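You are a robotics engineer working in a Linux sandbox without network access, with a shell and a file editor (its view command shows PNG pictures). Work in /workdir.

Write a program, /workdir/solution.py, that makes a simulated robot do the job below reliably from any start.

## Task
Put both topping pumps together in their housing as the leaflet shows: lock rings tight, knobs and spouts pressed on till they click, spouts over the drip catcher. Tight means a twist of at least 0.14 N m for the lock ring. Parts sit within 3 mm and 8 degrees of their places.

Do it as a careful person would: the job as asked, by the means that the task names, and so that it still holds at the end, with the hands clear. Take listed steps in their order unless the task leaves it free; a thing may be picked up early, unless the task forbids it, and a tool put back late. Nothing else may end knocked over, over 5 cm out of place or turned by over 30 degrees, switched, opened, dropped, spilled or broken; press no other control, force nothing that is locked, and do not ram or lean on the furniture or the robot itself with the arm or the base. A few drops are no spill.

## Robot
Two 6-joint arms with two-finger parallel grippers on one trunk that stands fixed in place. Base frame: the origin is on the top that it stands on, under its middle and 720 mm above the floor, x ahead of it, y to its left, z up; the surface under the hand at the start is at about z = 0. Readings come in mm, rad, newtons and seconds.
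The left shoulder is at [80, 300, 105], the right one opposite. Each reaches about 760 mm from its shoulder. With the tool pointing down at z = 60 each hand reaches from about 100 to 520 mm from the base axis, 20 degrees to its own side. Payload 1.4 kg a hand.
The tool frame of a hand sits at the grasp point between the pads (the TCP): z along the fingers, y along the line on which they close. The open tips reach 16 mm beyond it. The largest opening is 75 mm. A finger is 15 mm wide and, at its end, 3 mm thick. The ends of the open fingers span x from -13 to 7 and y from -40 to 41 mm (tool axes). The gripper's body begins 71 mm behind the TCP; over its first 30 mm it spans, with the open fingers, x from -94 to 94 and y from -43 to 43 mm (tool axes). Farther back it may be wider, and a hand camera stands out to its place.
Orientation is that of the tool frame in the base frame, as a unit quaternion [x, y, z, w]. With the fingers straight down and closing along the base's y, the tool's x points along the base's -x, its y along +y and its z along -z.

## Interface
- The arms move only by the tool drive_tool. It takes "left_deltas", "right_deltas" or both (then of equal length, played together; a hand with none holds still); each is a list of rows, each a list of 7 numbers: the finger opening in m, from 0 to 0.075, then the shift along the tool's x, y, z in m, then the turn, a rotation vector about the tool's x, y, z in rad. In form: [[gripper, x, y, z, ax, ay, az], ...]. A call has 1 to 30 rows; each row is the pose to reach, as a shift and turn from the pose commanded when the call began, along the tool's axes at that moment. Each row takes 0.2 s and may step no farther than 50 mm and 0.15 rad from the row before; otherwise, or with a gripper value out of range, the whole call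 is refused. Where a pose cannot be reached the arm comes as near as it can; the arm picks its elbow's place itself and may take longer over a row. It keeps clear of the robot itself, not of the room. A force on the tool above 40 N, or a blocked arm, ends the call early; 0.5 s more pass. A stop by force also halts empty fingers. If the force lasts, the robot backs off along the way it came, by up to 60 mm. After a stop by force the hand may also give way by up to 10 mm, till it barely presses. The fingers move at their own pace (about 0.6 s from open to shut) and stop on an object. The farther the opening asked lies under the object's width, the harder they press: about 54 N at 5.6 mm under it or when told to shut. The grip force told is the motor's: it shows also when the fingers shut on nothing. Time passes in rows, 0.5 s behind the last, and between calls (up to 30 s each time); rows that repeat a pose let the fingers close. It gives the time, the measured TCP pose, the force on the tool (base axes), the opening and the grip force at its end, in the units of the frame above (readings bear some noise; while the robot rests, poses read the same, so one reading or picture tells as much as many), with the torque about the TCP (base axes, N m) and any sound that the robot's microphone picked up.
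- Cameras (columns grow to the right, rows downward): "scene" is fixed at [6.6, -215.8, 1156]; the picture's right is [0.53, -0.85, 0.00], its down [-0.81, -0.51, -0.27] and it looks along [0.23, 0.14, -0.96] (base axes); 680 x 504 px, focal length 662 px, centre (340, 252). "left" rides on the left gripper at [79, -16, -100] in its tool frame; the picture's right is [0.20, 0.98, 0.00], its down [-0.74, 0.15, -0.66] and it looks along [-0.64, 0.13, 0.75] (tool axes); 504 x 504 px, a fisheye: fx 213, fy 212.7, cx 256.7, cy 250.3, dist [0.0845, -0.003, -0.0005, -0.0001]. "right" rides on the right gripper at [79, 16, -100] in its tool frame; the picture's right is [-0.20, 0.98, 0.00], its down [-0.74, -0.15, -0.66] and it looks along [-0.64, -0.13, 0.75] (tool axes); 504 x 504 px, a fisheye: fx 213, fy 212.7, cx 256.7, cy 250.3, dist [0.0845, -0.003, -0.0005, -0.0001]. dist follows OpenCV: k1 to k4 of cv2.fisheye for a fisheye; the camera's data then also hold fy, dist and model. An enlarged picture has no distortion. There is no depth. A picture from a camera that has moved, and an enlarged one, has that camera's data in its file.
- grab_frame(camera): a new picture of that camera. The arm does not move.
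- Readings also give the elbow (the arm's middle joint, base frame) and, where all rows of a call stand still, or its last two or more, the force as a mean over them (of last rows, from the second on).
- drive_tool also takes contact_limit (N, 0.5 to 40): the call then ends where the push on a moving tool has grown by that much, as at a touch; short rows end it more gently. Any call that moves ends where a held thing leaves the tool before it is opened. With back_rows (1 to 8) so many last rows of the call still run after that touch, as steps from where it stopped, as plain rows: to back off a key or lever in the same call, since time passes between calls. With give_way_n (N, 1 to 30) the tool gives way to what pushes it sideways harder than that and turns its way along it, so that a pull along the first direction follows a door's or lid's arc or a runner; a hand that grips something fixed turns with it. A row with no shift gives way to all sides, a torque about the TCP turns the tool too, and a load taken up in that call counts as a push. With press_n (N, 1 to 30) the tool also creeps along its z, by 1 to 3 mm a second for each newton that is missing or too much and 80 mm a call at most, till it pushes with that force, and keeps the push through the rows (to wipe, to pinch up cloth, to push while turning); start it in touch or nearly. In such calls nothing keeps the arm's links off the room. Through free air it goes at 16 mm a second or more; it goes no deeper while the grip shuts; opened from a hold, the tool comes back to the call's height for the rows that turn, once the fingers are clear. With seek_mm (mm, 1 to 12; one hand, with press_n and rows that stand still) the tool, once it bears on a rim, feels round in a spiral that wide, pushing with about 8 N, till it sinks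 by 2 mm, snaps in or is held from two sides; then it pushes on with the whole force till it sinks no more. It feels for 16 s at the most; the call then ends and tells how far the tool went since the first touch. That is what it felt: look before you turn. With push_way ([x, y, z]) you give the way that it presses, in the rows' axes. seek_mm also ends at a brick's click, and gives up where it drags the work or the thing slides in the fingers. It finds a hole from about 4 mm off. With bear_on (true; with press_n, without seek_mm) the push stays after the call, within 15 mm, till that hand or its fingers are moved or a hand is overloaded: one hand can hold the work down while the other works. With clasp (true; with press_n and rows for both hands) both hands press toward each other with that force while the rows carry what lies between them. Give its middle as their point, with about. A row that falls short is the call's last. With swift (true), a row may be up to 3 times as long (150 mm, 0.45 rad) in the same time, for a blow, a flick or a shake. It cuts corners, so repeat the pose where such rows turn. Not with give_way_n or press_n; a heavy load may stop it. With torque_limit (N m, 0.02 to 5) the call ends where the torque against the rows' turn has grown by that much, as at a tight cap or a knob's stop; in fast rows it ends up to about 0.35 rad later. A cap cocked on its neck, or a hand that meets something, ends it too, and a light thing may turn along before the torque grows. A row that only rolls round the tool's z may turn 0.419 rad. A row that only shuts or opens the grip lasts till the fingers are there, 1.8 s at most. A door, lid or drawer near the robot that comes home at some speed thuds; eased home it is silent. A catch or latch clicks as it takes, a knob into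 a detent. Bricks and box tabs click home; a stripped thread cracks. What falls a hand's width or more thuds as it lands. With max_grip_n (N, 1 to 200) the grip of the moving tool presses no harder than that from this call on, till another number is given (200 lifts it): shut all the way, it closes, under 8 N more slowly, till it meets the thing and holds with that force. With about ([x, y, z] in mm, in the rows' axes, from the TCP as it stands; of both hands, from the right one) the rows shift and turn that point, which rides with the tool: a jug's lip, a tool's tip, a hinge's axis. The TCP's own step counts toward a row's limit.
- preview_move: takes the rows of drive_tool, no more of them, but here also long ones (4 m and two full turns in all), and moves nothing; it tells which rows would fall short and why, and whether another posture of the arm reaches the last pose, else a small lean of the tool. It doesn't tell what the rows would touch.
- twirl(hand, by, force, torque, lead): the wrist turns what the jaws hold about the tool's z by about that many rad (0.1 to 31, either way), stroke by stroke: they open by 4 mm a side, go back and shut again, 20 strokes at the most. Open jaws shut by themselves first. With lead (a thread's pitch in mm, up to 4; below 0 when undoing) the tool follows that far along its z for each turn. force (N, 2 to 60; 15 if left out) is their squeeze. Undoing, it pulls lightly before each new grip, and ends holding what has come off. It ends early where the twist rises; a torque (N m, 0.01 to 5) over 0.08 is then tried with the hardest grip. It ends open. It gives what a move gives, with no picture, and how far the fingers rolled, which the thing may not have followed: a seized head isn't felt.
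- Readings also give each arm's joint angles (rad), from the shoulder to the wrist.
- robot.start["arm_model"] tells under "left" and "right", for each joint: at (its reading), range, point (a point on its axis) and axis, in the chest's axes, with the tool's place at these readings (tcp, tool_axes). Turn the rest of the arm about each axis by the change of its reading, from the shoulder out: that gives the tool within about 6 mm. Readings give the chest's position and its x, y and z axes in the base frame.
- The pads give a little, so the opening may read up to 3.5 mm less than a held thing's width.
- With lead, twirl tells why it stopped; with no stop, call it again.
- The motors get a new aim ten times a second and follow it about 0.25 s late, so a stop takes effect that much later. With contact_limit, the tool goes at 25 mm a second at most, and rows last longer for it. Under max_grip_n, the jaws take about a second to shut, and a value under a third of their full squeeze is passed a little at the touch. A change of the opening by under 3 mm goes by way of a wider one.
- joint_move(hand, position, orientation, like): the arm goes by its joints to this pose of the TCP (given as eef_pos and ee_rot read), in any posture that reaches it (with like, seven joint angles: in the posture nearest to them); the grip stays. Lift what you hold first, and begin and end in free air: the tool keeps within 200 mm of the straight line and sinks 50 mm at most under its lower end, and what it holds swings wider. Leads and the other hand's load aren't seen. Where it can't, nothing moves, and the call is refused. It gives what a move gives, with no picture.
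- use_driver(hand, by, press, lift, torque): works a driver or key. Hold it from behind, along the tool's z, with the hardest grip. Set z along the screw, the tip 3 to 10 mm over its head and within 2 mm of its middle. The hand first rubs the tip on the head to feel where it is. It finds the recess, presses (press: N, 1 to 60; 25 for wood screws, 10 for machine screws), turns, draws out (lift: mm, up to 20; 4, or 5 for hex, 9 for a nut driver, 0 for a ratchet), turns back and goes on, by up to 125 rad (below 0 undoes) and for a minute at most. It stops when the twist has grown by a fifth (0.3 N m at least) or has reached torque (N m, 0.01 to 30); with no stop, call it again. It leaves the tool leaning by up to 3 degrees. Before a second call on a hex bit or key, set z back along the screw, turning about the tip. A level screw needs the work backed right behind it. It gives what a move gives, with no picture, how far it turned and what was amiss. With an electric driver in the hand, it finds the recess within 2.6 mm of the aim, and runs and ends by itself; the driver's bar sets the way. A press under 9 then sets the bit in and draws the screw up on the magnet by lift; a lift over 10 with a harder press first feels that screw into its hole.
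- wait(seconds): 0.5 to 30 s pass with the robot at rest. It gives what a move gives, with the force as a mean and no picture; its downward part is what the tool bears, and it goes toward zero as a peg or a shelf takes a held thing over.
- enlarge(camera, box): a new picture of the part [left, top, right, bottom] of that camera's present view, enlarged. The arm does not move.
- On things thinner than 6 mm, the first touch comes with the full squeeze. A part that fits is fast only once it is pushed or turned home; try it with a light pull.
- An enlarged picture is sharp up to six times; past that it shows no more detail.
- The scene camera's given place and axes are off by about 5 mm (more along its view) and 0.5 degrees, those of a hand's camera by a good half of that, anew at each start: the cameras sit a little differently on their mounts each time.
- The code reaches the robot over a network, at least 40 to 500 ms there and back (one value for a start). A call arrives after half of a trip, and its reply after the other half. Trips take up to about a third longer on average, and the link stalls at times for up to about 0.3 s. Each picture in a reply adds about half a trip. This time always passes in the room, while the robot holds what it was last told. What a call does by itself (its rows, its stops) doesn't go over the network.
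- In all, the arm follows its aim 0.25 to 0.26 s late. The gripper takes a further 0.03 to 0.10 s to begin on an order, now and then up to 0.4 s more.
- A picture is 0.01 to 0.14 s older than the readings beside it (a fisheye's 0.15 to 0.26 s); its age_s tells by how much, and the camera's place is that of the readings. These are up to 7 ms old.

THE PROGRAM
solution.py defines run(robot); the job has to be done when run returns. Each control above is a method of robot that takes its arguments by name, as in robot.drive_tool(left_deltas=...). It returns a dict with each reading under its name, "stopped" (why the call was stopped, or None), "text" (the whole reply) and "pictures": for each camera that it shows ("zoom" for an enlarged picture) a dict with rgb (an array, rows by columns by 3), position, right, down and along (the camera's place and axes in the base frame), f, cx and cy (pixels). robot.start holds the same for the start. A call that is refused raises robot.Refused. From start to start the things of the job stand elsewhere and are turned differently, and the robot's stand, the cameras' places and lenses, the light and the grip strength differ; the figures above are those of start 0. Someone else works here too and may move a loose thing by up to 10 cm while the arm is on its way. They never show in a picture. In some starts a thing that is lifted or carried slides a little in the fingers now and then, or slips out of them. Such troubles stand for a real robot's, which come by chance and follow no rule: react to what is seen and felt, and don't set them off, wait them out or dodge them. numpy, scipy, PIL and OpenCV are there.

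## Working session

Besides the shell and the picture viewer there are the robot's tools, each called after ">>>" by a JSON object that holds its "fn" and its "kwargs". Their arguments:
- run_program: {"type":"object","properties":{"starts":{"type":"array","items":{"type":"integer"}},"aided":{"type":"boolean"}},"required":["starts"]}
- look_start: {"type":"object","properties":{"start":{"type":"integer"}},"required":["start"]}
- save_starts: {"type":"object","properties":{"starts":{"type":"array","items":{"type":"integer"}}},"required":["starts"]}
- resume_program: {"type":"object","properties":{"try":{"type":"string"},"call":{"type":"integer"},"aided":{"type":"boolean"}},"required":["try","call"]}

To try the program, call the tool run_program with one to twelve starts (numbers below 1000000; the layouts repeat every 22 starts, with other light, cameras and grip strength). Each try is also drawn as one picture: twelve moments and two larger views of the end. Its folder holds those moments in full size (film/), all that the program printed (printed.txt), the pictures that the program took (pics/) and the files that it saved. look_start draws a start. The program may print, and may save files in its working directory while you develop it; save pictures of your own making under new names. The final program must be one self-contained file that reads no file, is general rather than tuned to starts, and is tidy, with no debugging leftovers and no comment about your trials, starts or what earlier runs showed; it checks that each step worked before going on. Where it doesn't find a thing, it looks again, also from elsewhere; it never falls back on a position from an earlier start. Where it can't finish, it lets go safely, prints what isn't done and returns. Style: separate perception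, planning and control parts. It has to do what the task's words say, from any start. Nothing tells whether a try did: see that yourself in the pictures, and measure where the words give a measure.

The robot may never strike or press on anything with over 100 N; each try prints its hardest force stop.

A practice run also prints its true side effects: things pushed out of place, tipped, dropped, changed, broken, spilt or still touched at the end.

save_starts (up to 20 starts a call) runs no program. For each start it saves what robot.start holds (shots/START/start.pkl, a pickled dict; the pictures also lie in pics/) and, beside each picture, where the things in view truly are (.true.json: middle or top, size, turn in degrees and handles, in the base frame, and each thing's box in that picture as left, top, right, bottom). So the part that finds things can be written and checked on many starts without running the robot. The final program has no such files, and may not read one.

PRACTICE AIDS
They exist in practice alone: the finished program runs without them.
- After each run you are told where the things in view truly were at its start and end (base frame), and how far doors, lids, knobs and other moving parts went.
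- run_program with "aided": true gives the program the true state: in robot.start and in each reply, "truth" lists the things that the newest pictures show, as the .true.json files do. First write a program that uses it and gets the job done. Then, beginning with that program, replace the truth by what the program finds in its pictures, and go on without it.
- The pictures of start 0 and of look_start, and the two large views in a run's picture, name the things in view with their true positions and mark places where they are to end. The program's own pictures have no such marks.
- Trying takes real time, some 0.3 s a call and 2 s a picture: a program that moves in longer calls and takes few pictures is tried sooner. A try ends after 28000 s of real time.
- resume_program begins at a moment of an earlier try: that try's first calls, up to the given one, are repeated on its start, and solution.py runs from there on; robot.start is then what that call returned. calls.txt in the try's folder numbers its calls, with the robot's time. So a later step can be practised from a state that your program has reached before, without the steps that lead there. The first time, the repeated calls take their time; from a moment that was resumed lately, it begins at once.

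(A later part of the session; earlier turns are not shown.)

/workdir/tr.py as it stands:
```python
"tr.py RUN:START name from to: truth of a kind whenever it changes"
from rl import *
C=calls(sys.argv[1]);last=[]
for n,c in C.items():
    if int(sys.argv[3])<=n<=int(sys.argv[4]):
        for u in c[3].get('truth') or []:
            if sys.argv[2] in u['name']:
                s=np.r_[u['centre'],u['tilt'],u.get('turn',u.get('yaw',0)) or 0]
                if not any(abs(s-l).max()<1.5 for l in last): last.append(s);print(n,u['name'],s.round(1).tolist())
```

```bash
cd /workdir; cat src/2_planning.py
```

```text
# ======================================================================================================
# PLANNING
# ======================================================================================================

# The arm as balls (x, y, z, radius). Those far from the fingertips are swollen, as their place is less sure.
FINGER = np.array([(x, y, z, r) for z, y, r, xs in [
    (14, 1.5, 2.5, (-4.5, 4.5)), (6, 2, 3, (-12, -4, 4.5)), (-3, 2.7, 4, (-19, -8, 4)), (-13, 4, 6, (-27, -12, 3)),
    (-25, 6, 8.5, (-36, -17, 1)), (-38, 9, 12, (-49, -25, -1)), (-54, 12, 16, (-60, -32, -4)), (-58, 12, 16, (-85,))]
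    for x in xs])
PALM = np.array([(x, y, -78, 19) for x in (-82, -56, -31, -6) for y in (-31, 0, 31)] + [(-82, 0, -98, 23)]
                + [(-44, 0, z, 36) for z in (-110, -140, -170)])
CAMERA = np.array([(86, 17, -108, 26), (55, 13, -113, 18), (28, 10, -116, 18), (2, 7, -119, 18)])
LIMBS = {3: np.array([(-45, 0, 74, 39), (-80, 0, 74, 41), (-45, 0, 30, 42), (0, 0, 0, 46)]),
         2: np.array([(-60, 0, z, 42) for z in (200, 160, 120, 80)] + [(-55, 0, 25, 58), (0, 0, 0, 60)]),
         1: np.array([(0, 0, z, 44) for z in (205, 160, 115, 70)])}
LIMB_BALLS = sum(len(balls) for balls in LIMBS.values())
# The stand and the arms' feet, with the berth that the robot insists on.
STAND = np.array([post(53, 0, 35), post(48, 35, 105), post(28, 105, 250, x=-12), post(44, 250, 700, x=-35)]
                 + [solid for y in (-300, 300) for solid in (block(14, 106, y - 113, y + 113, 0, 60, 40),
                                                             post(57, 0, 160, 65, y))])
FOOT_PLATES = np.array([block(25, 95, y - 100, y + 100, -100, 100) for y in (-300, 300)])
POINTING_DOWN = turn(Y, PI)
STAND_OFF = 55.0   # the hand comes and leaves along its fingers for this far
BRUSH = 1.5        # the fingertips may brush what is under them
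RING_WIDTH = 47.0
ARC_STEP = PI / 24


def opening_for(width):
    return np.minimum(width + 11, FULL_OPENING)


def moved_balls(pose, balls):
    centres = carry(pose, balls[..., :3])
    return np.concatenate([centres, np.broadcast_to(balls[..., 3:], centres.shape[:-1] + (1,))], -1)


def finger_balls(opening):
    finger = FINGER + np.multiply.outer(opening, [[0, 0.5, 0, 0]])
    return np.concatenate([finger, finger * [1, -1, 1, 1]], -2)


@cache
def outline_balls(kind):
    """Small balls on a thing's outline, to keep it clear while it is carried."""
    rims = SHAPES[kind].hull.reshape(-1, 2, 16, 3)[:, :, ::2]
    rims = np.concatenate([rims + (np.roll(rims, 1, 2) - rims) * t for t in np.arange(6) / 6], 2)
    points = np.concatenate([rims[:, 0] + (rims[:, 1] - rims[:, 0]) * t for t in (0, 1, 0.5, 0.25, 0.75)]).reshape(-1, 3)
    kept = points[:1]
    for point in points:
        if norm(kept - point, axis=1).min() > 5 + SHAPES[kind].radius / 4:
            kept = np.vstack([kept, point])
    return np.c_[kept, np.full(len(kept), 2.0)]


def shortest_way(lengths, clear, checks):
    """The nodes on a short way from node 0 to node 1, or None. An edge is checked only when a best way uses it."""
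    parents, queue = {}, [(0.0, 0.0, 0, 0)]
    while queue and checks and 1 not in parents:
        _, so_far, node, parent = heapq.heappop(queue)
        if node in parents:
            continue
        checks -= 1
        if node == 0 or clear(parent, node):
            parents[node] = parent
            for after in set(range(len(lengths))) - set(parents):
                way = so_far + lengths[node, after]
                heapq.heappush(queue, (way + 1.5 * lengths[after, 1] - 9 * (after == 1), way, after, node))
    if 1 not in parents:
        return None
    order = [1]
    while order[0]:
        order.insert(0, parents[order[0]])
    return order


class Space:
    """The room that one arm has: among the things, the robot's stand and the other arm."""
    FAR = 40.0

    def __init__(self, world, hand, other_postures=(), without=(), daring=0.0):
        self.hand, self.model, self.daring = hand, world.cameras[hand], daring
        self.bodies = [(np.eye(4), STAND[i:j]) for i, j in ((0, 4), (4, 6), (6, 8))]
        self.bodies += [(inv(thing.pose), thing.shape.solids) for thing in world.things
                        if not thing.hand and thing not in without]
        for joints in other_postures:
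            balls = Space(world, OTHER[hand]).balls(joints, FULL_OPENING)
            self.bodies.append((np.eye(4), np.array([post(r + 5, z - r - 5, z + r + 5, x, y) for x, y, z, r in balls
                                                     if not 2.5 < r < 16])))

    def balls(self, joints, opening, load=None):
        links = self.model.links(joints)
        groups = [finger_balls(opening), CAMERA * [1, MIRROR[self.hand], 1, 1], PALM]
        if load is not None:
            groups.insert(0, moved_balls(load.in_hand, outline_balls(load.kind)))
        return np.concatenate([moved_balls(links[-1], balls) for balls in groups]
                              + [moved_balls(links[i], balls) for i, balls in LIMBS.items()], -2)

    def gaps(self, balls):
        """For each ball the gap to the nearest obstacle but the table, up to FAR."""
        flat = balls.reshape(-1, 4)
        gap = np.full(len(flat), self.FAR)
        for to_body, solids in self.bodies:
            low, high = (solids[:, :3] - solids[:, 3:6]).min(0), (solids[:, :3] + solids[:, 3:6]).max(0)
            points = to_body[:3, :3] @ flat[:, :3].T + to_body[:3, 3:]
            near = np.flatnonzero(np.maximum(low[:, None] - points, points - high[:, None]).max(0) < flat[:, 3] + gap)
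            gap[near] = np.minimum(gap[near], solid_distance(points.T[near], solids) - flat[near, 3])
        return gap.reshape(balls.shape[:-1])

    def clearances(self, joints, opening, load=None):
        """For each row of joint angles the least gap at the fingertips and the load, and that of all the rest."""
        balls = self.balls(joints, opening, load)
        small = balls[:, :-2, 3] < 5
        balls[:, :-2, Z] += BRUSH * small
        gap = np.minimum(self.gaps(balls[:, :-2]), balls[:, :-2, Z] - balls[:, :-2, 3])
        hand, limbs = balls[:, :-LIMB_BALLS], balls[:, -8:]
        apart = np.sqrt(abs((hand[..., None, :3] ** 2).sum(-1) + (limbs[:, None, :, :3] ** 2).sum(-1)
                            - 2 * hand[..., :3] @ np.swapaxes(limbs[..., :3], 1, 2)))
        from_itself = (apart - hand[..., 3:] - limbs[:, None, :, 3]).min((1, 2)) + 5
        return np.where(small, gap, self.FAR).min(1), np.minimum(np.where(small, self.FAR, gap).min(1), from_itself)

    def clearance(self, joints, opening, load=None):
        return np.minimum(*self.clearances(joints, opening, load))

    def roomiest_opening(self, tool, width):
        """The opening with which the fingers, on their way to a tool pose, keep farthest from everything."""
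        openings = opening_for(width + np.arange(0, 17, 4))
        tools = tool @ shift(z=-np.arange(0, STAND_OFF, 12))
        balls = moved_balls(tools[:, None], finger_balls(openings))
        gaps = np.minimum(self.gaps(balls), balls[..., Z] - balls[..., 3] + 2)
        return float(openings[np.exp(-gaps / 2).sum((0, 2)).argmin()])

    def rate(self, stages, openings):
        """The cost of each candidate, inf where it fails. Each stage holds one tool pose for each candidate."""
        strain, solutions = np.zeros(len(openings)), []
        for tools in stages:
            alive = np.flatnonzero(np.isfinite(strain))
            joints = np.zeros((len(strain), 6))
            joints[alive] = found = self.model.solve(tools[alive])
            room = np.nan_to_num(np.minimum(found[:, 2] - 0.45, 1.3 - abs(found[:, 4]))) / 2
            room = np.minimum(room, joint_room(self.hand, found))
            solutions.append(joints)
            room[abs(joints - solutions[0])[alive].max(1) > 1.2] = 0
            strain[alive] = np.maximum(strain[alive], np.where(room > 0.04, 3 * np.exp(-room.clip(0) / 0.08), np.inf))
        gaps = np.full((2, len(strain)), self.FAR)
        for joints in solutions:
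            alive = np.flatnonzero(np.isfinite(strain) & (gaps.min(0) > -self.daring))
            if len(alive):
                gaps[:, alive] = np.minimum(gaps[:, alive], self.clearances(joints[alive], openings[alive]))
        crowding = 2 * np.exp(-gaps.clip(-10) / [[1.5], [5]]).sum(0)
        return np.where(gaps.min(0) > -self.daring, strain + crowding, np.inf)

    def access(self, poses, grasps, rise, stand_off):
        """For each grasp the cost of reaching a part at the best of some poses that look alike, and that pose."""
        tools = (poses @ grasps["pose"][:, None]).reshape(-1, 4, 4)
        tips = carry(tools, finger_balls(grasps["width"].repeat(len(poses)))[:, [0, 1, len(FINGER), len(FINGER) + 1], :3])
        hopeful = (tools[:, Z, Z] < 0.2) & (tips[..., Z].min(1) > 2.5 - BRUSH)
        hopeful[hopeful] = joint_room(self.hand, solve_joints(self.hand, tools[hopeful])) > -0.08
        cost = np.full(len(tools), np.inf)
        tools, openings = tools[hopeful], opening_for(grasps["width"]).repeat(len(poses))[hopeful]
        stages = [tools, shift(z=rise) @ tools, tools @ shift(z=-stand_off), tools @ shift(z=-stand_off / 2),
                  shift(z=rise / 2) @ tools]
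        low_camera = (1 - tools[:, Z, :3] @ (CAMERA[0, :3] * [1, 0, 1]) / 75).clip(0)
        cost[hopeful] = self.rate(stages, openings) + 0.8 * (PI - lean(tools)) ** 2 + 1.5 * low_camera
        cost = cost.reshape(len(grasps), len(poses))
        return cost.min(1), cost.argmin(1)

    def path(self, start, goal, opening, load, random):
        """Joint angles to pass from start to goal, by a wide berth if there is one; or None."""
        ends = np.array([start, goal])
        end_gaps, tools = self.clearance(ends, opening, load), self.model.links(ends)[-1]
        retreats = np.vstack([self.model.solve(shift(z=up) @ tools @ shift(z=-back))
                              for up, back in ((0, 40), (40, 0), (30, 30), (0, 90), (90, 0), (70, 70))])

        def clear(i, j):
            reach = self.balls(np.linspace(nodes[i], nodes[j], 5), opening, load)
            length = norm(np.diff(reach, axis=0), axis=-1).sum(0).max()
            t = np.linspace(0, 1, int(length / 14) + 3)
            needed = np.full(len(t), berth)
            for node, way in ((i, t), (j, 1 - t)):
                if node < 2:
                    needed = np.minimum(needed, min(end_gaps[node] - 1.5, 0.8 * end_gaps[node]) + flare * length * way)
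            return (self.clearance(nodes[i] + np.outer(t, nodes[j] - nodes[i]), opening, load) > needed).all()

        for count, spread, berth, flare in ((60, 0.25, 25, 0.25), (150, 0.5, 20, 0.15), (300, 0.9, 14, 0.04)):
            t = random.uniform(-0.3, 1.3, (count, 1)).clip(0, 1)
            vias = start + t * (goal - start) + random.normal(0, spread, (count, 6)) * random.random((count, 1))
            vias[:, 1] -= random.uniform(0, 2 * spread, count)
            vias = np.vstack([retreats, vias]).clip(*(JOINT_RANGE[self.hand] + [[0.06], [-0.06]]))
            vias = vias[self.at_ease(vias) & (abs(solve_joints(self.hand, tool_pose(self.hand, vias)) - vias).max(1) < 1e-3)]
            nodes = np.vstack([ends, vias[self.clearance(vias, opening, load) > berth]])
            order = shortest_way(norm((nodes[:, None] - nodes) * [1.3, 1.3, 1.1, 1, 1, 1], axis=-1) + 0.15, clear, 2 * count)
            if order:
                return nodes[order]
        return None

    def at_ease(self, joints):
        return (joint_room(self.hand, joints) > 0.05) & (joints[:, 2] > 0.5) & (abs(joints[:, 4]) < 1.2)

    def viewpoints(self, point, distances, random, count=8000):
        """Joint angles from which the hand's camera sees a point past the fingers, and the camera's places."""
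        ways = (turn(Z, random.uniform(-PI, PI, count)) @ turn(Y, PI - np.arccos(random.uniform(0.2, 1, count)))
                @ turn(Z, random.uniform(-PI, PI, count)))
        cameras = (shift(*point) @ ways @ shift(z=-random.uniform(*distances, count))
                   @ turn(Y, random.uniform(-0.5, 0.5, count)) @ turn(X, -random.uniform(0.3, 0.65, count)))
        cameras = cameras[self.at_ease(solve_joints(self.hand, cameras @ inv(self.model.mount)))][:400]
        joints = self.model.solve(cameras @ inv(self.model.mount))
        good = self.at_ease(joints)
        good[good] = self.clearance(joints[good], FULL_OPENING) > 28
        return joints[good], cameras[good, :3, 3]

    def sight(self, cameras, point):
        """For each camera's place, how free its line of sight to the point is: the least gap, as an angle."""
        ways = np.arange(30, 400, 12)
        spots = point + unit(cameras - point)[:, None] * ways[:, None]
        return (self.gaps(np.concatenate([spots, 0 * spots[..., :1]], -1)) / ways.clip(0, 130)).min(1)


@dataclass
class Handling:
    """How a kind of part is gripped."""
    grips: list      # each: poses in the part (the fingers close along y and may tilt about it), width, cost
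    backs: tuple     # how far the TCP may stay behind such a point
    squeeze: float   # N
    weight: float    # N


def round_about(point, count):
    return shift(*point) @ turn(Z, np.arange(count) * 2 * PI / count)


ACROSS = turn(Z, PI / 2)
KNOB = Handling([(shift(z=18), 36, 0)], (0, 4, 8, 11), 50, 0.2)
HANDLING = {
    "jar": Handling([(shift(0, y, 86) @ ACROSS, 58, abs(y) / 40) for y in (-30, 0, 30)]
                    + [(round_about((28, y, 88), 2) @ ACROSS, 2.2, 1.5 + abs(y) / 40) for y in (-25, 0, 25)]
                    + [(round_about((0, 54, 88), 2), 2.2, 2.5)], (0,), 50, 0.8),
    "body": Handling([(round_about((0, 0, 104), 16), 33.5, 0)]
                     + [(round_about((0, y, 89), 2) @ ACROSS, 62, 1.5) for y in (-45, -14, 20)], (1, 6), 50, 2.0),
    "ball": Handling([(shift(z=8), 16, 0)], (9, 10.5, 12, 13.3), 20, 0.15),
    "spring": Handling([(shift(z=z), 23.5, (58 - z) / 30) for z in (58, 45)], (0, 7, 11), 20, 0.1),
    "plunger": Handling([(shift(z=z), 10, (70 - z) / 30) for z in (70, 55)], (0, 9, 11.5, 13.5), 35, 0.4),
    "ring": Handling([(shift(z=9), 46, 0)], (4, 7, 10, 13), 35, 0.2),
    "brown knob": KNOB,
    "red knob": KNOB,
    "spout": Handling([(round_about((0, 0, 18), 24), 17, 0), (round_about((0, 0, 34), 12), 12, 0.5)]
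                      + [(shift(0, -18, 48.3) @ turn(Y, roll) @ round_about((0, 0, 0), 2) @ ACROSS, 12, 0.3 + abs(roll))
                         for roll in (0, 0.25, -0.25, 0.5, -0.5, 0.8, -0.8, 1.6, -1.6)], (2, 9, 11, 12.5), 54, 0.5),
    "catcher": Handling([(shift(x, y, 12) @ ACROSS, 40.4 - 6.4 * (abs(x) > 70), abs(x) / 70)
                         for x in (-73, -38, 0, 38, 73) for y in (-13, -6, 0, 6, 13)]
                        + [(shift(x, 0, 12), 52, abs(x) / 70) for x in (-78, -40, 0, 40, 78)]
                        + [(shift(x, y, 13), 2, 0.8 + abs(x) / 50) for x in (-80, -46, -9, 9, 46, 80) for y in (-25, 25)],
                        (8, 11), 50, 1.0),
}
GRASP = np.dtype([("pose", float, (4, 4)), ("width", float), ("cost", float)])


@cache
def grasps_for(kind):
    """All tool poses, in the part's frame, at which only the pads meet it."""
    handling, found = HANDLING[kind], []
    tilts = np.radians([0, 10, 20, 30, 38, 45, 52, 60, 75, 90, 105, 120, 128, 135, 142, 150, 165, 180])
    tilts = np.zeros(1) if kind == "ball" else np.r_[tilts, -tilts[1:-1]]
    for frames, width, cost in handling.grips:
        balls = np.vstack([finger_balls(width + 9), PALM, CAMERA * [1, 0, 1, 1.2]])
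        balls = np.vstack([balls - (0, 0, way, 0) for way in (0, 12, 25, 40)])
        for back in handling.backs:
            for tool in (frames.reshape(-1, 1, 4, 4) @ turn(Y, tilts) @ POINTING_DOWN @ shift(z=-back)).reshape(-1, 4, 4):
                if (solid_distance(carry(tool, balls[:, :3]), SHAPES[kind].solids) > balls[:, 3]).all():
                    found.append((tool, width, cost + (back / 13) ** 3))
    return np.array(found, GRASP)


@cache
def alike(kind):
    """The turns that leave a part looking the same."""
    shape = SHAPES[kind]
    turns = round_about((0, 0, 0), shape.symmetry or 24)
    tilts = {"ball": np.radians([0, -12, 12, -25, 25, -37, 37, -50]), "spring": np.array([0, PI])}.get(kind, np.zeros(1))
    middle = shift(z=shape.middle[Z])
    return (turns[:, None] @ middle @ turn(Y, tilts) @ inv(middle)).reshape(-1, 4, 4)


@dataclass(eq=False)
class Place:
    """Where a part is let go: on the table, or on the thing that it is fitted to."""
    offset: np.ndarray
    rise: float = LIFT   # it comes straight down from this far above
    base: Thing = None
    cost: float = 0.0

    @property
    def pose(self):
        return self.base.pose @ self.offset if self.base else self.offset

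    @property
    def mouth(self):
        """Where the part first meets what it goes onto."""
        return self.pose[:3, 3] + (self.base.shape.hull[:, Z].max() - self.offset[Z, 3] if self.base else LIFT) * UP


@dataclass
class Move:
    """One hand takes a part and lets go of it at a place."""
    part: Thing
    hand: str
    grasp: np.void
    start_turn: np.ndarray   # which of the poses that look alike is meant, where it lies
    place: Place
    end_turn: np.ndarray     # and at the place

    @property
    def take(self):
        return self.part.pose @ self.start_turn @ self.grasp["pose"]

    @property
    def give(self):
        return self.place.pose @ self.end_turn @ (inv(self.part.in_hand) if self.part.hand else self.grasp["pose"])


class Route:
    """The ways to bring one part to one of its places, setting it down for a new grip where need be."""
    MOVE_COST = 4.0

    def __init__(self, world, part, places, daring):
        self.world, self.part, self.goals = world, part, len(places)
        self.spaces = [Space(world, hand, without=[part], daring=daring) for hand in HANDS]
        self.grasps = grasps_for(part.kind)
        if part.hand:
            self.grasps = np.append(self.grasps, np.array([(inv(part.in_hand), part.width, 0)], GRASP))
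        self.places, self.costs, self.turns = [], [], []
        for place in [Place(part.pose, part.lift), *places, *part.stopovers, *self.holders()]:
            self.add(place)
        if part.hand:
            self.costs[0][:], self.turns[0][:] = np.inf, 0
            self.costs[0][HANDS.index(part.hand), -1] = 0
        for pose in part.failed_grasps:
            apart = to_step(inv(pose) @ self.grasps["pose"]) / [8, 8, 8, 0.4, 0.4, 0.4]
            for place, costs in zip(self.places, self.costs):
                if place.base or (place is self.places[0] and not part.hand):
                    costs += 3 * np.exp(-(apart ** 2).sum(1))

    def holders(self):
        """The free holders on the boards, in which a spout stands upright for a new grip."""
        for kind, side in (("left board", -1), ("right board", 1)) if self.part.kind == "spout" else ():
            for board in self.world.all(kind):
                space = Space(self.world, "left", without=[self.part, board])
                for offset in round_about((side * 88, -48, 10), 8):
                    if space.gaps(moved_balls(board.pose @ offset, outline_balls("spout"))).min() > 6:
                        yield Place(offset, 20, board, 0.5 + (offset[X, X] < 0.9))

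    def add(self, place, useful=None):
        costs, turns = np.full((2, len(self.grasps)), np.inf), np.zeros((2, len(self.grasps)), int)
        stand_off = STAND_OFF / (2 if 0 < len(self.places) <= self.goals else 1)
        for i, space in enumerate(self.spaces):
            some = slice(None) if useful is None else useful[i]
            costs[i, some], turns[i, some] = space.access(place.pose @ alike(self.part.kind), self.grasps[some],
                                                          place.rise, stand_off)
        self.places.append(place)
        self.costs.append(costs + place.cost + self.grasps["cost"] / 2)
        self.turns.append(turns)

    def add_set_downs(self, count, random, all_grasps):
        """Adds free spots on the table or a board; unless all_grasps, only for the grasps of the two ends."""
        useful = None if all_grasps else np.isfinite(self.costs[:1 + self.goals]).any(0)
        shape, space = self.part.shape, self.spaces[0]
        centre = np.median([thing.middle[Y] for thing in self.world.things if thing.shape.flat])
        for _ in range(150 * count):
            up = shape.rests[random.integers(len(shape.rests)) * (random.random() < 0.7)]
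            if up[Z] < self.part.pose[Z, Z] - 0.6 and up[Z] < shape.rests[0, Z]:
                continue
            spot = random.uniform([110, -150], [500, 150]) + [0, random.choice([0, 0, centre, self.part.middle[Y]])]
            pose = shift(*spot) @ turn(Z, random.uniform(-PI, PI)) @ levelling(up) @ shift(*-shape.middle)
            hull = carry(pose, shape.hull)
            foot = hull[hull[:, Z] < hull[:, Z].min() + 12]
            floor = self.world.floor(np.vstack([foot + (x, y, 0) for x in (-10, 10) for y in (-10, 10)]))
            pose = shift(z=floor[0] - hull[:, Z].min()) @ pose
            outline = moved_balls(pose, outline_balls(self.part.kind))
            outline[:, Z] = outline[:, Z].clip(floor[0] + 16)
            if np.ptp(floor) == 0 and floor[0] < 20 and abs(spot[Y] - centre) < 430 and space.gaps(outline).min() > 13:
                self.add(Place(pose, cost=1.5 * (shape.symmetry == 0 and abs(up[Z]) < 0.5)), useful)
                count -= 1
            if not count:
                break

    def best(self):
        """For each goal the cost of the cheapest way there, and the places on that way."""
        costs = np.array(self.costs).reshape(len(self.costs), -1)
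        edges = np.array([(row + costs).min(1) for row in costs]) + self.MOVE_COST
        edges[1:1 + self.goals] = np.inf
        total, ways = edges[0], [[i] for i in range(len(edges))]
        for _ in range(3):
            through = total[:, None] + edges
            ways = [ways[via] + [i] if through[via, i] < total[i] else ways[i] for i, via in enumerate(through.argmin(0))]
            total = np.minimum(total, through.min(0))
        return total[1:1 + self.goals], ways[1:1 + self.goals]

    def first_move(self, way):
        index, self.part.stopovers = way[0], tuple(self.places[i] for i in way[1:-1])
        hand, grasp = np.unravel_index(np.argmin(self.costs[0] + self.costs[index]), self.costs[0].shape)
        start, end = alike(self.part.kind)[[self.turns[0][hand, grasp], self.turns[index][hand, grasp]]]
        return Move(self.part, HANDS[hand], self.grasps[grasp], start, self.places[index], end)


def plan_move(world, parts, places, random, daring):
    """The first move of the cheapest way to bring one of the parts to one of the places, or None."""
    routes = [Route(world, part, places, daring) for part in parts]
    for effort, good_enough in enumerate((12, 15, 17, 20, 24, 28, 34, 60)):
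        for route in routes * (effort > 0):
            route.add_set_downs(10, random, all_grasps=effort > 3)
        totals, ways = zip(*[route.best() for route in routes])
        totals = np.array(totals)
        left_over = totals[::-1, ::-1].clip(0, 16) if totals.shape == (2, 2) else 0
        part, place = np.unravel_index(np.argmin(1.1 * totals + left_over), totals.shape)
        if totals[part, place] < good_enough:
            return routes[part].first_move(ways[part][place])
    return None


def plan_touch_up(world, part, place, daring):
    """A move that sets a part right where it sits, or None."""
    route = Route(world, part, [place], daring)
    return route.first_move([1]) if np.isfinite(route.costs[0] + route.costs[1]).any() else None


def slide_clear(part):
    """The shift that draws a part away from the arms' foot plates, on which it could catch."""
    hull = carry(part.pose, part.shape.hull)
    hull = hull[hull[:, Z] < max(25, hull[:, Z].min() + 1)]
    slides = 14 * round_about((0, 0, 0), 8)[:, :3, X] * (solid_distance(hull, FOOT_PLATES).min() < 3)
    return shift(*max(slides, key=lambda slide: solid_distance(hull + slide, FOOT_PLATES).min()))


def plan_set_down(world, part, random, daring):
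    """A move that puts the held part down anywhere safe, or None."""
    route = Route(world, part, [], daring)
    route.add_set_downs(40, random, all_grasps=False)
    costs = [np.inf] + [(route.costs[0] + costs).min() for costs in route.costs[1:]]
    return route.first_move([np.argmin(costs)]) if np.isfinite(min(costs)) else None


def plan_stroke(world, ring, daring):
    """A long, clear, clockwise turn of a ring: the hand, its poses about the ring, and at which one it can enter."""
    found, count = [], round(2 * PI / ARC_STEP)
    for hand in HANDS:
        space = Space(world, hand, without=[ring], daring=daring)
        for tilt in np.radians([0, 8, 16, 24, 32, -8, -16, -24]):
            grasps = turn(Z, -np.arange(count) * ARC_STEP) @ shift(z=9) @ turn(Y, tilt) @ POINTING_DOWN @ shift(z=-5)
            tools, openings = ring.pose @ grasps, np.full(count, opening_for(RING_WIDTH))
            clear = np.isfinite(space.rate([tools], openings))
            entry = space.rate([tools, tools @ shift(z=-STAND_OFF), tools @ shift(z=-STAND_OFF / 2)], openings)
            for first in np.flatnonzero(clear & ~np.roll(clear, 1)):
                arc = (first + np.arange(np.argmin(np.roll(clear, -first)))) % count
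                worth = (min(len(arc), 22) - 2) * (1 - abs(tilt)) * (1 if np.isfinite(entry[arc].min()) else 0.3)
                found.append((worth, hand, grasps[arc], entry[arc].argmin()))
    return max(found, key=lambda stroke: stroke[0])[1:] if found else None


def plan_watch(world, hand, now, worker_postures, point, random):
    """Postures, the best first, in which the idle hand is out of the way and sees a point from the side.

    The last of the worker's postures is the one that it has when it is watched."""
    space, worker = Space(world, hand, worker_postures), world.cameras[OTHER[hand]]
    joints, cameras = space.viewpoints(point, (200, 520), random)
    camera_now = space.model.links(now)[-1] @ space.model.mount
    aim = unit(carry(inv(camera_now), point[None]))[0]
    if aim[Y] < -0.2 and aim[Z] > 0.68 and space.clearance(now[None], FULL_OPENING)[0] > 25:
        joints, cameras = np.vstack([joints, now]), np.vstack([cameras, camera_now[:3, 3]])
    ways = unit(cameras - point)
    workers_way = unit((worker.links(worker_postures[-1])[-1] @ worker.mount)[:3, 3] - point)
    free = Space(world, hand, worker_postures[-1:]).sight(cameras, point)
    effort = norm(joints - now, axis=1)
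    cost = (norm(cameras - point, axis=1) / 300 + 3 * (ways @ workers_way) ** 2 + 4 * (ways[:, Z] - 0.5) ** 2
            - 6 * free.clip(-0.4, 0.25) + 0.25 * effort + 0.8 * (effort > 0)
            - space.clearance(joints, FULL_OPENING) / 25)
    return joints[np.argsort(cost)[:4]]
```

```bash
cd /workdir; sed -n 296,328p src/4_task.py; cat src/3_control.py; for s in 66 83 77 49; do echo == $s; grep "SETBACK\|plan " runs/018_start$s/log.txt | cut -c1-170 | tail -22; done
```

```text
    """One step of the leaflet."""
    kind: str
    base: str            # the kind of thing that the part goes into or onto
    seat: tuple          # its place there; x is mirrored for the left pump
    stops: tuple         # heights above that place at which it is lined up
    drop: float = 0.0    # the height at which it is let go
    sides: tuple = (-1, 1)
    clicks: bool = False
    feel_from: int = len(ASIDES)   # the first attempt that feels round; a long part would swivel in the fingers
    play: float = 5.0    # how far aside of its place it may be seen


STEPS = [
    Step("jar", "housing", (51.7, 33, 12), (80,)),
    BODIES := Step("body", "jar", (0, 16, 14), (98, 18), feel_from=1),
    Step("ball", "body", (0, 0, 2), (126,), drop=120),
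    Step("spring", "body", (0, 0, 8), (116,), drop=84),
    Step("plunger", "body", (0, 0, 78), (46,), play=14),
    Step("ring", "body", (0, 0, 108), (63, 14), play=10),
    Step("brown knob", "plunger", (0, 0, 74), (18,), sides=(-1,), clicks=True, feel_from=2),
    Step("red knob", "plunger", (0, 0, 74), (18,), sides=(1,), clicks=True, feel_from=2),
    SPOUTS := Step("spout", "body", (0, -54.3, 91.4), (19,), clicks=True, feel_from=0),
    Step("catcher", "housing", (0, -67.5, 6.2), (14,), sides=(0,)),
]
# A jar's way into the housing, in legs. Each point: outward, toward the leading end, upward, tilt.
JAR_WAY = [[(-6, -6, 77, 0.13), (-6, -6, 63, 0.13)], [(-6, 5, 62, 0.13), (-6, 5, 59, 0)],
           [(-3, 2, 45, 0), (4, 0, 36, 0), (4, 0, 13, 0)], [(0, 0, -1.5, 0)]]
THREAD = 4 * PI   # a ring turns this far till it is tight
TWISTS = (0.25, 0.4)   # N m: it is tight when it withstands both, one after the other


class Assembly(Handler):
    """The leaflet's steps."""


# ======================================================================================================
# CONTROL
# ======================================================================================================

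class Setback(Exception):
    """A step didn't go as planned; it can be planned anew."""


class Rig:
    """The calls to the robot, in joint angles as they are read."""

    def __init__(self, robot):
        self.robot, self.reading = robot, robot.start
        self.aim = {hand: self.joints(hand) for hand in HANDS}   # what the motors were last told
        self.lag = {hand: np.zeros(6) for hand in HANDS}         # how far a loaded arm stays behind that
        self.opening = dict.fromkeys(HANDS, FULL_OPENING)
        self.sounds, self.slipped = [], False                    # since the last grip

    def joints(self, hand):
        return mirrored(hand, np.delete(self.reading[f"{hand}_joint angles"], 2) - [0, 0, 0, 0, PI / 2, 0])

    def width(self, hand):
        return self.reading[f"{hand}_width"]

    def force(self, hand):
        return np.array(self.reading.get(f"{hand}_mean force", self.reading[f"{hand}_ft_force"]))

    def heard(self, *sounds):
        return any(sound in heard for heard in self.sounds for sound in sounds)

    def mount(self, hand):
        return inv(tool_pose(hand, self.joints(hand))) @ camera_pose(self.robot.start["pictures"][hand])

    def picture(self, camera, box=None):
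        reply = self.robot.enlarge(camera=camera, box=box) if box else self.robot.grab_frame(camera=camera)
        return reply["pictures"]["zoom" if box else camera]

    def box_around(self, camera, point, size):
        """The part of a camera's view that shows so many mm around a point in its axes, or None."""
        picture = self.robot.start["pictures"][camera]
        if not in_picture(picture, point, 8):
            return None
        half = np.clip(size / 2 * picture["f"] / norm(point), 42, 125)
        centre = pixels_of(picture, point).clip(half, np.array(picture["rgb"].shape[1::-1]) - half)
        return np.r_[centre - half, centre + half].astype(int).tolist()

    def drive(self, rows, **options):
        """Takes the hands through rows of joint angles. Gives why they were stopped, or None."""
        for at in range(0, len(next(iter(rows.values()))), 30):
            for hand, joints in rows.items():
                steps = to_step(inv(tool_pose(hand, self.aim[hand])) @ tool_pose(hand, joints[at:at + 30]))
                openings = np.full(len(steps), self.opening[hand])
                options[f"{hand}_deltas"] = np.c_[openings / 1000, steps[:, :3] / 1000, steps[:, 3:]].tolist()
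            try:
                self.reading = self.robot.drive_tool(**options)
            except self.robot.Refused as refusal:
                raise Setback(f"a move was refused: {refusal}") from refusal
            stopped = self.reading["stopped"]
            self.sounds.append(str(self.reading.get("heard")))
            self.slipped |= "left the tool" in str(stopped)
            for hand, joints in rows.items():
                goal, short = joints[at:at + 30][-1], f"{hand} hand out of reach" in self.reading["text"]
                if short and not close_to(*tool_pose(hand, np.array([goal, self.joints(hand)])), 7, 0.06):
                    stopped = stopped or "the arm fell short"
                self.aim[hand] = self.joints(hand) if stopped else goal
            if stopped:
                return stopped
        return None

    def follow(self, paths, speed, rest=0, **options):
        """Drives along paths of joint angles at so many mm a second on each leg, then rests for some rows."""
        timed = {}
        for hand, path in paths.items():
            fine = divided(np.vstack([self.aim[hand], path]), 10)
            tools = tool_pose(hand, fine)
            steps = to_step(inv(tools[:-1]) @ tools[1:])
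            lengths = np.maximum(norm(steps[:, :3], axis=1), 340 * norm(steps[:, 3:], axis=1))
            timed[hand] = fine, np.r_[0, np.cumsum(lengths.reshape(-1, 10) / np.reshape(speed, (-1, 1)) + 1e-9)]
        count = int(max(times[-1] for _, times in timed.values()) / 0.2) + 2
        share = np.r_[np.arange(0.5, count - 1), count - 1, [count - 1] * rest] / (count - 1)
        return self.drive({hand: np.array([np.interp(share * times[-1], times, angles) for angles in fine.T]).T
                           for hand, (fine, times) in timed.items()}, **options)

    def move(self, paths, speed, weight=0.0, free=True):
        """Moves along paths, making up for a load's weight. Unless free, the hand may end in touch."""
        lift = {hand: joint_give(hand, np.array(path), weight * UP) for hand, path in paths.items()}
        stopped = self.follow({hand: path + lift[hand] + self.lag[hand] for hand, path in paths.items()}, speed, rest=1)
        if stopped:
            raise Setback(stopped)
        for hand in paths if free else ():
            behind = self.aim[hand] - lift[hand][-1] - self.joints(hand)
            if weight:
                self.lag[hand] += 0.7 * (behind.clip(-0.06, 0.06) - self.lag[hand])
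            else:
                self.aim[hand] = self.aim[hand] - 0.7 * behind

    def push(self, hand, joints, force, speed=40, **options):
        """Aims so that the hand, standing at these joint angles, presses straight down with this force."""
        return self.follow({hand: joints + joint_give(hand, joints, -force * UP)}, speed, rest=2, **options)

    def seek(self, hand, down):
        """Feels round for a hole under the held part; down is given in the tool's axes."""
        if not self.drive({hand: self.aim[hand][None]}, press_n=5, seek_mm=5, push_way=down.tolist()):
            self.aim[hand] = self.joints(hand)
            self.push(hand, self.aim[hand], 6, speed=6, contact_limit=0.5)   # only a stop tells where the aim is
        self.lag[hand] = np.zeros(6)

    def grip(self, hand, squeeze):
        self.opening[hand], self.slipped, self.sounds = 0.0, False, []
        self.drive({hand: self.aim[hand][None]}, max_grip_n=squeeze)
        return self.width(hand)

    def relax(self, hand):
        """Stops pressing, so that the hand won't spring when it lets go."""
        self.lag[hand] = np.zeros(6)
        self.follow({hand: self.joints(hand)}, 80)

    def open(self, hand, opening):
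        """Opens the fingers, but only as far as they go without pressing on anything."""
        self.opening[hand], self.lag[hand] = float(opening), np.zeros(6)
        self.drive({hand: self.aim[hand][None]})
        if self.width(hand) < opening - 5:
            self.opening[hand] = max(self.width(hand) - 3.5, 0.0)
            self.drive({hand: self.aim[hand][None]})
== 66
  37   42.0  plan <jar left from [429. 387.  55.] to [338.  31.  12.] w58.0 g[ 0.  0. 86.] gz[ 0.   0.3 -0.9] tilt 16/20> 0.2s
  60   85.9  plan <jar right from [ 428. -361.   58.] to [341. -72.  12.] w58.0 g[ 0.  0. 86.] gz[ 0.   0.3 -0.9] tilt 20/20> 0.1s
  67  103.2   SETBACK stopped in row 6 (right hand): the held thing left the tool; the commanded pose is now the measured one
  74  110.5  plan <jar right from [ 432. -363.   58.] to [341. -72.  12.] w58.0 g[ 0.  0. 86.] gz[ 0.   0.3 -0.9] tilt 20/20> 0.0s
  98  144.2  plan <body left from [369. 244.  65.] to [357. -72.  26.] w33.5 g[ -3.4   1.4 108.7] gz[ 0.6 -0.2 -0.8] tilt 38/38> 0.3s
 109  167.0    SETBACK stopped in row 7 (left hand): the held thing left the tool; the commanded pose is now the measured one
 142  202.6  plan <body right from [ 395. -202.   65.] to [149. -84.   0.] w33.5 g[ -1.9  -0.8 109.6] gz[ 0.3  0.1 -0.9] tilt 20/20> 0.9s
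 163  232.2  plan <body right from [151. -99.  57.] to [358. -72.  26.] w33.5 g[  1.1  -2.8 109.2] gz[-0.2  0.5 -0.9] tilt 30/30> 0.2s
 185  261.1    SETBACK the body wasn't seen where it had been
 186  264.0  plan <body left from [ 215. -246.   96.] to [173.  53.   0.] w33.5 g[  1.6   3.9 108.2] gz[-0.3 -0.7 -0.7] tilt 72/45> 1.4s
 197  281.4    SETBACK the fingers didn't get round the body
 197  281.4  plan <body left from [ 209. -262.   29.] to [354.  32.  26.] w33.5 g[ -0.   -3.7 108.7] gz[ 0.   0.6 -0.8] tilt 50/38> 0.2s
 217  303.8    SETBACK the body wasn't seen where it had been
 217  303.8  plan _ 7.0s
 221  318.5  SETBACK no grasp was found
 221  318.5  plan _ 7.5s
 225  332.5  SETBACK no grasp was found
 225  332.5  plan _ 6.4s
 229  345.3  SETBACK no grasp was found
== 83
  62   83.3     SETBACK the jar slid in the fingers
  65   83.3  plan <jar right from [341. -89. 138.] to [345. -87.  12.] w57.5 g[ 0.3  4.3 95.4] gz[-0.   0.4 -0.9] tilt 24/23> 0.1s
  79  101.8  plan <jar left from [464. 357.  56.] to [350.  16.  12.] w58.0 g[ 0.  0. 86.] gz[ 0.   0.3 -0.9] tilt 14/20> 0.1s
 105  143.6  plan <body left from [420. 177.  65.] to [137. 105.   0.] w33.5 g[ -0.   -2.1 109.6] gz[ 0.   0.3 -0.9] tilt 20/20> 1.0s
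 130  174.8  plan <body right from [137. 112.  57.] to [329. -87.  26.] w33.5 g[ -1.5   1.5 109.6] gz[ 0.2 -0.2 -0.9] tilt 20/20> 0.2s
 155  237.7    SETBACK the body wasn't seen where it had been
 155  237.7  plan <body right from [ 404. -221.   65.] to [ 201. -122.    0.] w33.5 g[ -0.8  -1.9 109.6] gz[ 0.1  0.3 -0.9] tilt 20/20> 0.9s
 176  266.8  plan <body right from [ 209. -134.   57.] to [329. -87.  26.] w33.5 g[ -1.5   1.5 109.6] gz[ 0.2 -0.2 -0.9] tilt 20/20> 0.2s
 203  297.9  plan _ 3.8s
 207  307.9  SETBACK no grasp was found
 207  307.9  plan _ 3.3s
 211  316.6  SETBACK no grasp was found
 211  316.6  plan _ 3.2s
 215  327.0  SETBACK no grasp was found
 215  327.0  plan _ 3.4s
 219  338.1  SETBACK no grasp was found
 219  338.1  plan _ 3.4s
 223  347.4  SETBACK no grasp was found
 223  347.4  plan _ 3.4s
 227  355.2  SETBACK no grasp was found
 227  355.2  plan _ 3.4s
 231  364.2  SETBACK no grasp was found
== 77
 157  244.9  plan <jar right from [ 379. -462.   58.] to [ 329. -177.   12.] w58.0 g[ 0.  0. 86.] gz[ 0.   0.2 -1. ] tilt 10/10> 0.2s
 180  290.9  plan <jar left from [366. 225.  58.] to [330. -73.  12.] w58.0 g[ 0.  0. 86.] gz[ 0.   0.6 -0.8] tilt 38/38> 0.1s
 201  326.9  plan <body right from [ 537. -437.   57.] to [ 346. -178.   26.] w33.5 g[  2.1  -2.1 109.2] gz[-0.4  0.4 -0.9] tilt 30/30> 0.3s
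 224  360.5  plan <body left from [514. 262.  57.] to [345. -73.  26.] w62.0 g[ -0.  -45.5  89.9] gz[ 0.   0.5 -0.9] tilt 30/30> 0.1s
 269  436.5  plan <ball right from [137. -24.   8.] to [ 348. -178.  148.] w16.0 g[-0.   0.  18.5] gz[ 0.  0. -1.] tilt 0/12> 0.4s
 290  466.2  plan <ball right from [ 57. -97.   8.] to [347. -73. 148.] w16.0 g[-0.   0.  18.5] gz[ 0.  0. -1.] tilt 0/25> 0.1s
 312  493.5  plan <spring right from [ 378. -287.   44.] to [ 347. -178.  118.] w23.5 g[ 0.  0. 58.] gz[ 0.3  0.  -0.9] tilt 20/20> 1.1s
 330  519.9  plan <spring right from [ 447. -122.   35.] to [347. -73. 118.] w23.5 g[ 0.  0. 58.] gz[ 0.3  0.  -0.9] tilt 20/20> 0.4s
 348  546.2  plan <plunger right from [281.  69.  51.] to [ 347. -178.  104.] w10.0 g[ 0.  0. 70.] gz[ 0.3  0.  -0.9] tilt 20/20> 0.6s
 489  783.3  SETBACK the plunger wasn't found
 543  848.5  plan <plunger right from [ 176. -296.   25.] to [347. -73. 104.] w10.0 g[ 0.  0. 70.] gz[ 0.8  0.  -0.6] tilt 23/52> 0.3s
 558  872.9   SETBACK the fingers missed the plunger
 558  872.9  plan _ 11.9s
 563  892.2  SETBACK no grasp was found
 563  892.2  plan _ 11.2s
 568  911.8  SETBACK no grasp was found
 568  911.8  plan _ 11.8s
 573  928.9  SETBACK no grasp was found
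 573  928.9  plan _ 10.7s
 578  943.7  SETBACK no grasp was found
 578  943.7  plan _ 10.3s
 583  958.1  SETBACK no grasp was found
== 49
 441  789.1  plan <red knob right from [ 143. -483.   13.] to [ 259. -150.  179.] w36.0 g[-1.4  0.  21.8] gz[ 0.3  0.  -0.9] tilt 20/20> 0.2s
 460  821.8  plan <spout left from [281. 180.   8.] to [ 313. -152.  117.] w12.0 g[ 12.5 -18.   48.7] gz[-1.  0. -0.] tilt 7/88> 3.7s
 486  904.9    SETBACK it didn't click
 489  904.9  plan <spout left from [ 346. -150.  141.] to [ 313. -151.  117.] w11.7 g[ 12.  -17.2  47.4] gz[-1.   0.2 -0. ] tilt 88/89> 1.7s
 518  987.4    SETBACK it didn't click
 533 1002.9  plan <spout right from [ 225. -649.    9.] to [ 161. -121.   12.] w17.0 g[10.6 -0.  15.2] gz[-1.   0.   0.3] tilt 9/9> 3.1s
 555 1043.1  plan <spout left from [ 124. -105.    8.] to [ 313. -152.  117.] w12.0 g[ 12.5 -18.   48.7] gz[-1.  0. -0.] tilt 7/89> 3.3s
 579 1091.1  plan <spout right from [ 383. -310.    9.] to [178.   2.  12.] w12.0 g[ 12.5 -18.   47.9] gz[-1. -0.  0.] tilt 4/4> 3.8s
 599 1130.3  plan <spout left from [148.  34.   8.] to [445.  73.  20.] w17.0 g[11.  0. 18.] gz[-1.  0. -0.] tilt 6/6> 3.4s
 620 1163.8  plan <spout left from [408.  64.  17.] to [293. 109.  10.] w17.0 g[ 8.8  0.  26.8] gz[-0.7  0.  -0.7] tilt 51/45> 2.4s
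 644 1201.0  plan <spout right from [329. 110.  28.] to [ 311. -257.  118.] w12.0 g[ -0.5 -17.3  50.1] gz[ 0.2 -0.3 -0.9] tilt 24/24> 1.7s
 655 1225.4    SETBACK the spout wasn't seen where it had been
 655 1225.4  plan <spout right from [331. 109.  29.] to [ 311. -257.  118.] w12.0 g[ -2.9 -13.7  59.7] gz[ 0.2 -0.3 -0.9] tilt 18/24> 1.6s
 665 1243.1    SETBACK the spout wasn't seen where it had been
 665 1243.1  plan <spout left from [331. 109.  30.] to [ 311. -257.  118.] w12.0 g[  1.3 -17.3  49.6] gz[-0.7 -0.3 -0.7] tilt 43/49> 1.7s
 702 1298.7  SETBACK the spout wasn't seen well
 707 1304.2  SETBACK the spout wasn't seen well
 712 1309.2  SETBACK the spout wasn't seen well
 717 1316.8  SETBACK the spout wasn't seen well
 722 1321.1  SETBACK the spout wasn't seen well
 728 1331.4  SETBACK the spout wasn't seen well
 733 1339.5  SETBACK the spout wasn't seen well
```

```bash
cd /workdir; cat lg.py | head -30; python3 lg.py 018:83 105 156 | cut -c1-190; python3 tr.py 018:83 body 100 160 | cut -c1-160
```

```text
"lg.py RUN FROM TO [kinds]: condensed log"
import sys,re;from rl import rundir
a,b=int(sys.argv[2]),int(sys.argv[3]);kinds=sys.argv[4:];cur=''
for l in open(rundir(sys.argv[1])+'/log.txt'):
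    m=re.match(r'\s*(\d+)\s+([\d.]+)(.*)',l)
    if not m:
        if a<=n<=b and not re.match(r'\s*[~^]+$',l): print(l.rstrip()[:150])
        continue
    n=int(m[1]);t=m[3].strip()
    if t.startswith('make_move'): cur=t[10:].split(' _')[0]
    if not a<=n<=b or t.startswith(('look','travel','post_w','back_off','make_move','recover')): continue
    if t.startswith('seen'):
        h,r=t.split(']',1);t=h.replace("'",'').replace(',','')+'] '+'; '.join(x.strip() for x in r.split(';') if '*' in x or any(x.strip().startswith(k) for k in kinds+[cur]))
    if t.startswith(('take','put_in','align','check_seat','set_down','press_home','insert','lower','approach')): t=re.sub('<.*>','',t)
    if t.startswith('.') and 'T' not in kinds: t=re.sub(r' T \[.*?\]','',t)
    t=re.sub(r'; the commanded.*|.push_way.: \[.*?\]','',t)
    print(n,re.sub(r'\[ ','[',re.sub(' +',' ',t)))
105 seen [s13 r28 l31] spring [-2.4 2.6 0.1] 0/0; brown knob [1. 3.4 -0.2] 4/0; spout [-0.5 3.5 -0.5] 93/90; catcher [0.4 -3.3 -1.3] 0/0
105 check_seat jar 1 _
105 check_seat body 1 _
105 plan <body left from [420. 177. 65.] to [137. 105. 0.] w33.5 g[-0. -2.1 109.6] gz[0. 0.3 -0.9] tilt 20/20> 1.0s
106 . r 20 [193. -91.4 163.6] F [0.3 0.1 0.4] w 75.0
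106 take 
106 approach 
107 . l 7 [424.4 169.4 173. ] F [0.9 -1.1 -0.3] w 60.5
108 seen [l19] spring [-2.3 2.6 0.1] 0/0; brown knob [0.8 3.3 -0.3] 4/0; spout [-0.4 3.4 -0.5] 93/90; catcher [0.4 -3.2 -1.3] 0/0
109 . l 6 [442.5 167.4 126.4] F [-0.5 -0.5 -0.4] w 60.5
110 seen [l14] spring [-2.3 2.5 0.1] 0/0; brown knob [0.9 3.1 -0.3] 4/0; spout [-0.4 3.4 -0.5] 93/90; catcher [0.4 -3.3 -1.4] 0/0
111 . l 3 [442.1 168.1 122. ] F [0. -0.4 0.2] w 60.5
112 seen [l13] spring [-2.3 2.5 0.1] 0/0; brown knob [0.8 2.9 -0.4] 4/0; spout [-0.4 3.3 -0.4] 93/90; catcher [0.3 -3.2 -1.3] 0/0
113 . l 1 {'max_grip_n': 50} [442.1 168.2 121.8] F [-0.3 -0.3 0.8] w 33.0
114 . l 6 [441.8 168.2 163.7] F [-0.6 1.6 -4.2] w 33.0
114 set_down 
115 . l 21 [138.3 98.1 162.1] F [0.3 0. -2.8] w 33.0
115 lower 45.0 -1.5
115 align 45.0
118 seen [s6 r23 l28] *body [-1.5 2.2 0.6] 1/0; spring [-2.2 2.8 0.2] 0/0; brown knob [0.8 3. -0.4] 4/0; spout [-0.4 3.5 -0.5] 93/90; catcher [0.4 -3.1 -1.4] 0/0
119 . l 3 [137.7 97.4 161.4] F [0.3 -0.2 -2.5] w 33.0
122 seen [s6 r22 l28] *body [-1. 1.5 1.4] 0/1; spring [-2.2 2.9 0.4] 0/0; brown knob [0.8 3. -0.4] 4/0; spout [-0.4 3.5 -0.5] 93/90; catcher [0.3 -3. -1.3] 0/0
123 . l 7 [137.5 96. 141.5] F [0. -1.4 -1.7] w 33.0
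124 . l 5 [136.8 95.1 117. ] F [0.1 0. -0.9] w 33.0
124 -> lower 1.9421117646673878
124 let_go body
125 . l 2 [136.6 95.7 116.8] F [0.7 -1.1 2.3] w 33.0
126 . l 1 [136.7 96.2 116.7] F [-0.1 0.2 0.5] w 61.2
127 . l 6 [146.9 117.5 165. ] F [-0.8 0.2 -0.6] w 61.2
130 seen [s5 r24 l34] body [31.4 -40.8 31.1] 0/80; spring [-2.2 2.7 0.5] 0/0; brown knob [0.8 3.1 -0.4] 4/0; spout [-0.4 3.6 -0.5] 93/90; catcher [0.3 -3. -1.4] 0/0
130 -> make_move False
130 plan <body right from [137. 112. 57.] to [329. -87. 26.] w33.5 g[-1.5 1.5 109.6] gz[0.2 -0.2 -0.9] tilt 20/20> 0.2s
131 . l 10 [333.3 123.3 234.2] F [-0.6 -0.7 0.4] w 61.2
131 take 
131 approach 
132 . r 15 [141.8 86.3 171.8] F [-0.4 -4.2 -2.4] w 60.8
133 seen [r24] body [30.5 -44.6 30.9] 0/80; spring [-2.1 2.8 0.5] 0/0; brown knob [0.9 3. -0.3] 4/0; spout [-0.2 3.5 -0.4] 92/90; catcher [0.2 -3. -1.3] 0/0
135 seen [s5 r23] body [30.4 -47.1 30.9] 0/80; spring [-2.1 2.9 0.5] 0/0; brown knob [0.9 3. -0.3] 3/0; spout [-0.1 3.5 -0.3] 93/90; catcher [0.2 -3. -1.4] 0/0
135 inspect [136. 105.6 56.9]
136 . l 22 [273.9 130.2 77.8] F [1. 0.2 0.1] w 61.2
140 seen [s4 r15 l6 l16] body [30.5 -46.7 30.9] 0/80; spring [-2.2 2.8 0.5] 0/0; brown knob [1. 3.1 -0.3] 3/0; spout [-0.1 3.6 -0.4] 92/90; catcher [0.2 -2.9 -1.4] 0/0
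140 inspect [136. 105.9 56.9]
140 -> travel False
141 . l 6 [283.1 145. 116.4] F [0.3 -0.1 -0.9] w 61.2
145 seen [s4 r11 l8 l55] body [30.5 -46.4 30.9] 0/80; spring [-2.2 3.1 0.5] 0/0; brown knob [0.9 3.1 -0.3] 3/0; spout [-0.3 3.7 -0.2] 92/90; catcher [0.2 -2.9 -1.5] 0/0
145 search body _
145 inspect [135.9 106.2 56.9]
146 . l 18 [252. 230.9 103.3] F [0.6 -0.3 -0.4] w 61.2
150 seen [s4 r12 l13 l25] spring [-2.2 3.1 0.5] 0/0; brown knob [1. 3.2 -0.3] 3/0; spout [-0.3 3.7 -0.3] 92/90; catcher [0.2 -2.9 -1.4] 0/0
150 inspect [30.2 151.5 25. ]
150 -> travel False
150 -> travel False
150 -> travel False
150 -> travel False
150 -> travel False
150 -> travel False
150 inspect [30.2 151.5 25. ]
150 -> travel False
150 -> travel False
150 -> travel False
150 -> travel False
150 -> travel False
151 . r 25 [78.5 99.5 167.7] F [1.5 0.1 0.8] w 60.8
155 seen [s2 l0 r3 r35] spring [-2.3 3.2 0.6] 0/0; brown knob [1. 3.2 -0.3] 3/0; spout [-0.4 3.6 -0.5] 91/90; catcher [0.2 -3. -1.5] 0/0
155 SETBACK the body wasn't seen where it had been
155 plan <body right from [404. -221. 65.] to [201. -122. 0.] w33.5 g[-0.8 -1.9 109.6] gz[0.1 0.3 -0.9] tilt 20/20> 0.9s
156 . l 6 [320.8 138.4 128.9] F [-0.9 -0.1 -0.8] w 61.2
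156 take 
156 approach 
100 pump body [427.0, 173.0, 65.0, 0.0, -91.0]
100 pump body [413.0, -222.0, 65.0, 0.0, -90.0]
114 pump body [427.0, 173.0, 106.0, 0.0, -91.0]
115 pump body [154.0, 118.0, 103.0, 0.0, 156.0]
119 pump body [153.0, 117.0, 101.0, 1.0, 155.0]
123 pump body [153.0, 115.0, 82.0, 1.0, 155.0]
124 pump body [153.0, 115.0, 57.0, 1.0, 155.0]
126 pump body [153.0, 125.0, 56.0, 11.0, 157.0]
127 pump body [114.0, 150.0, 26.0, 80.0, 138.0]
```

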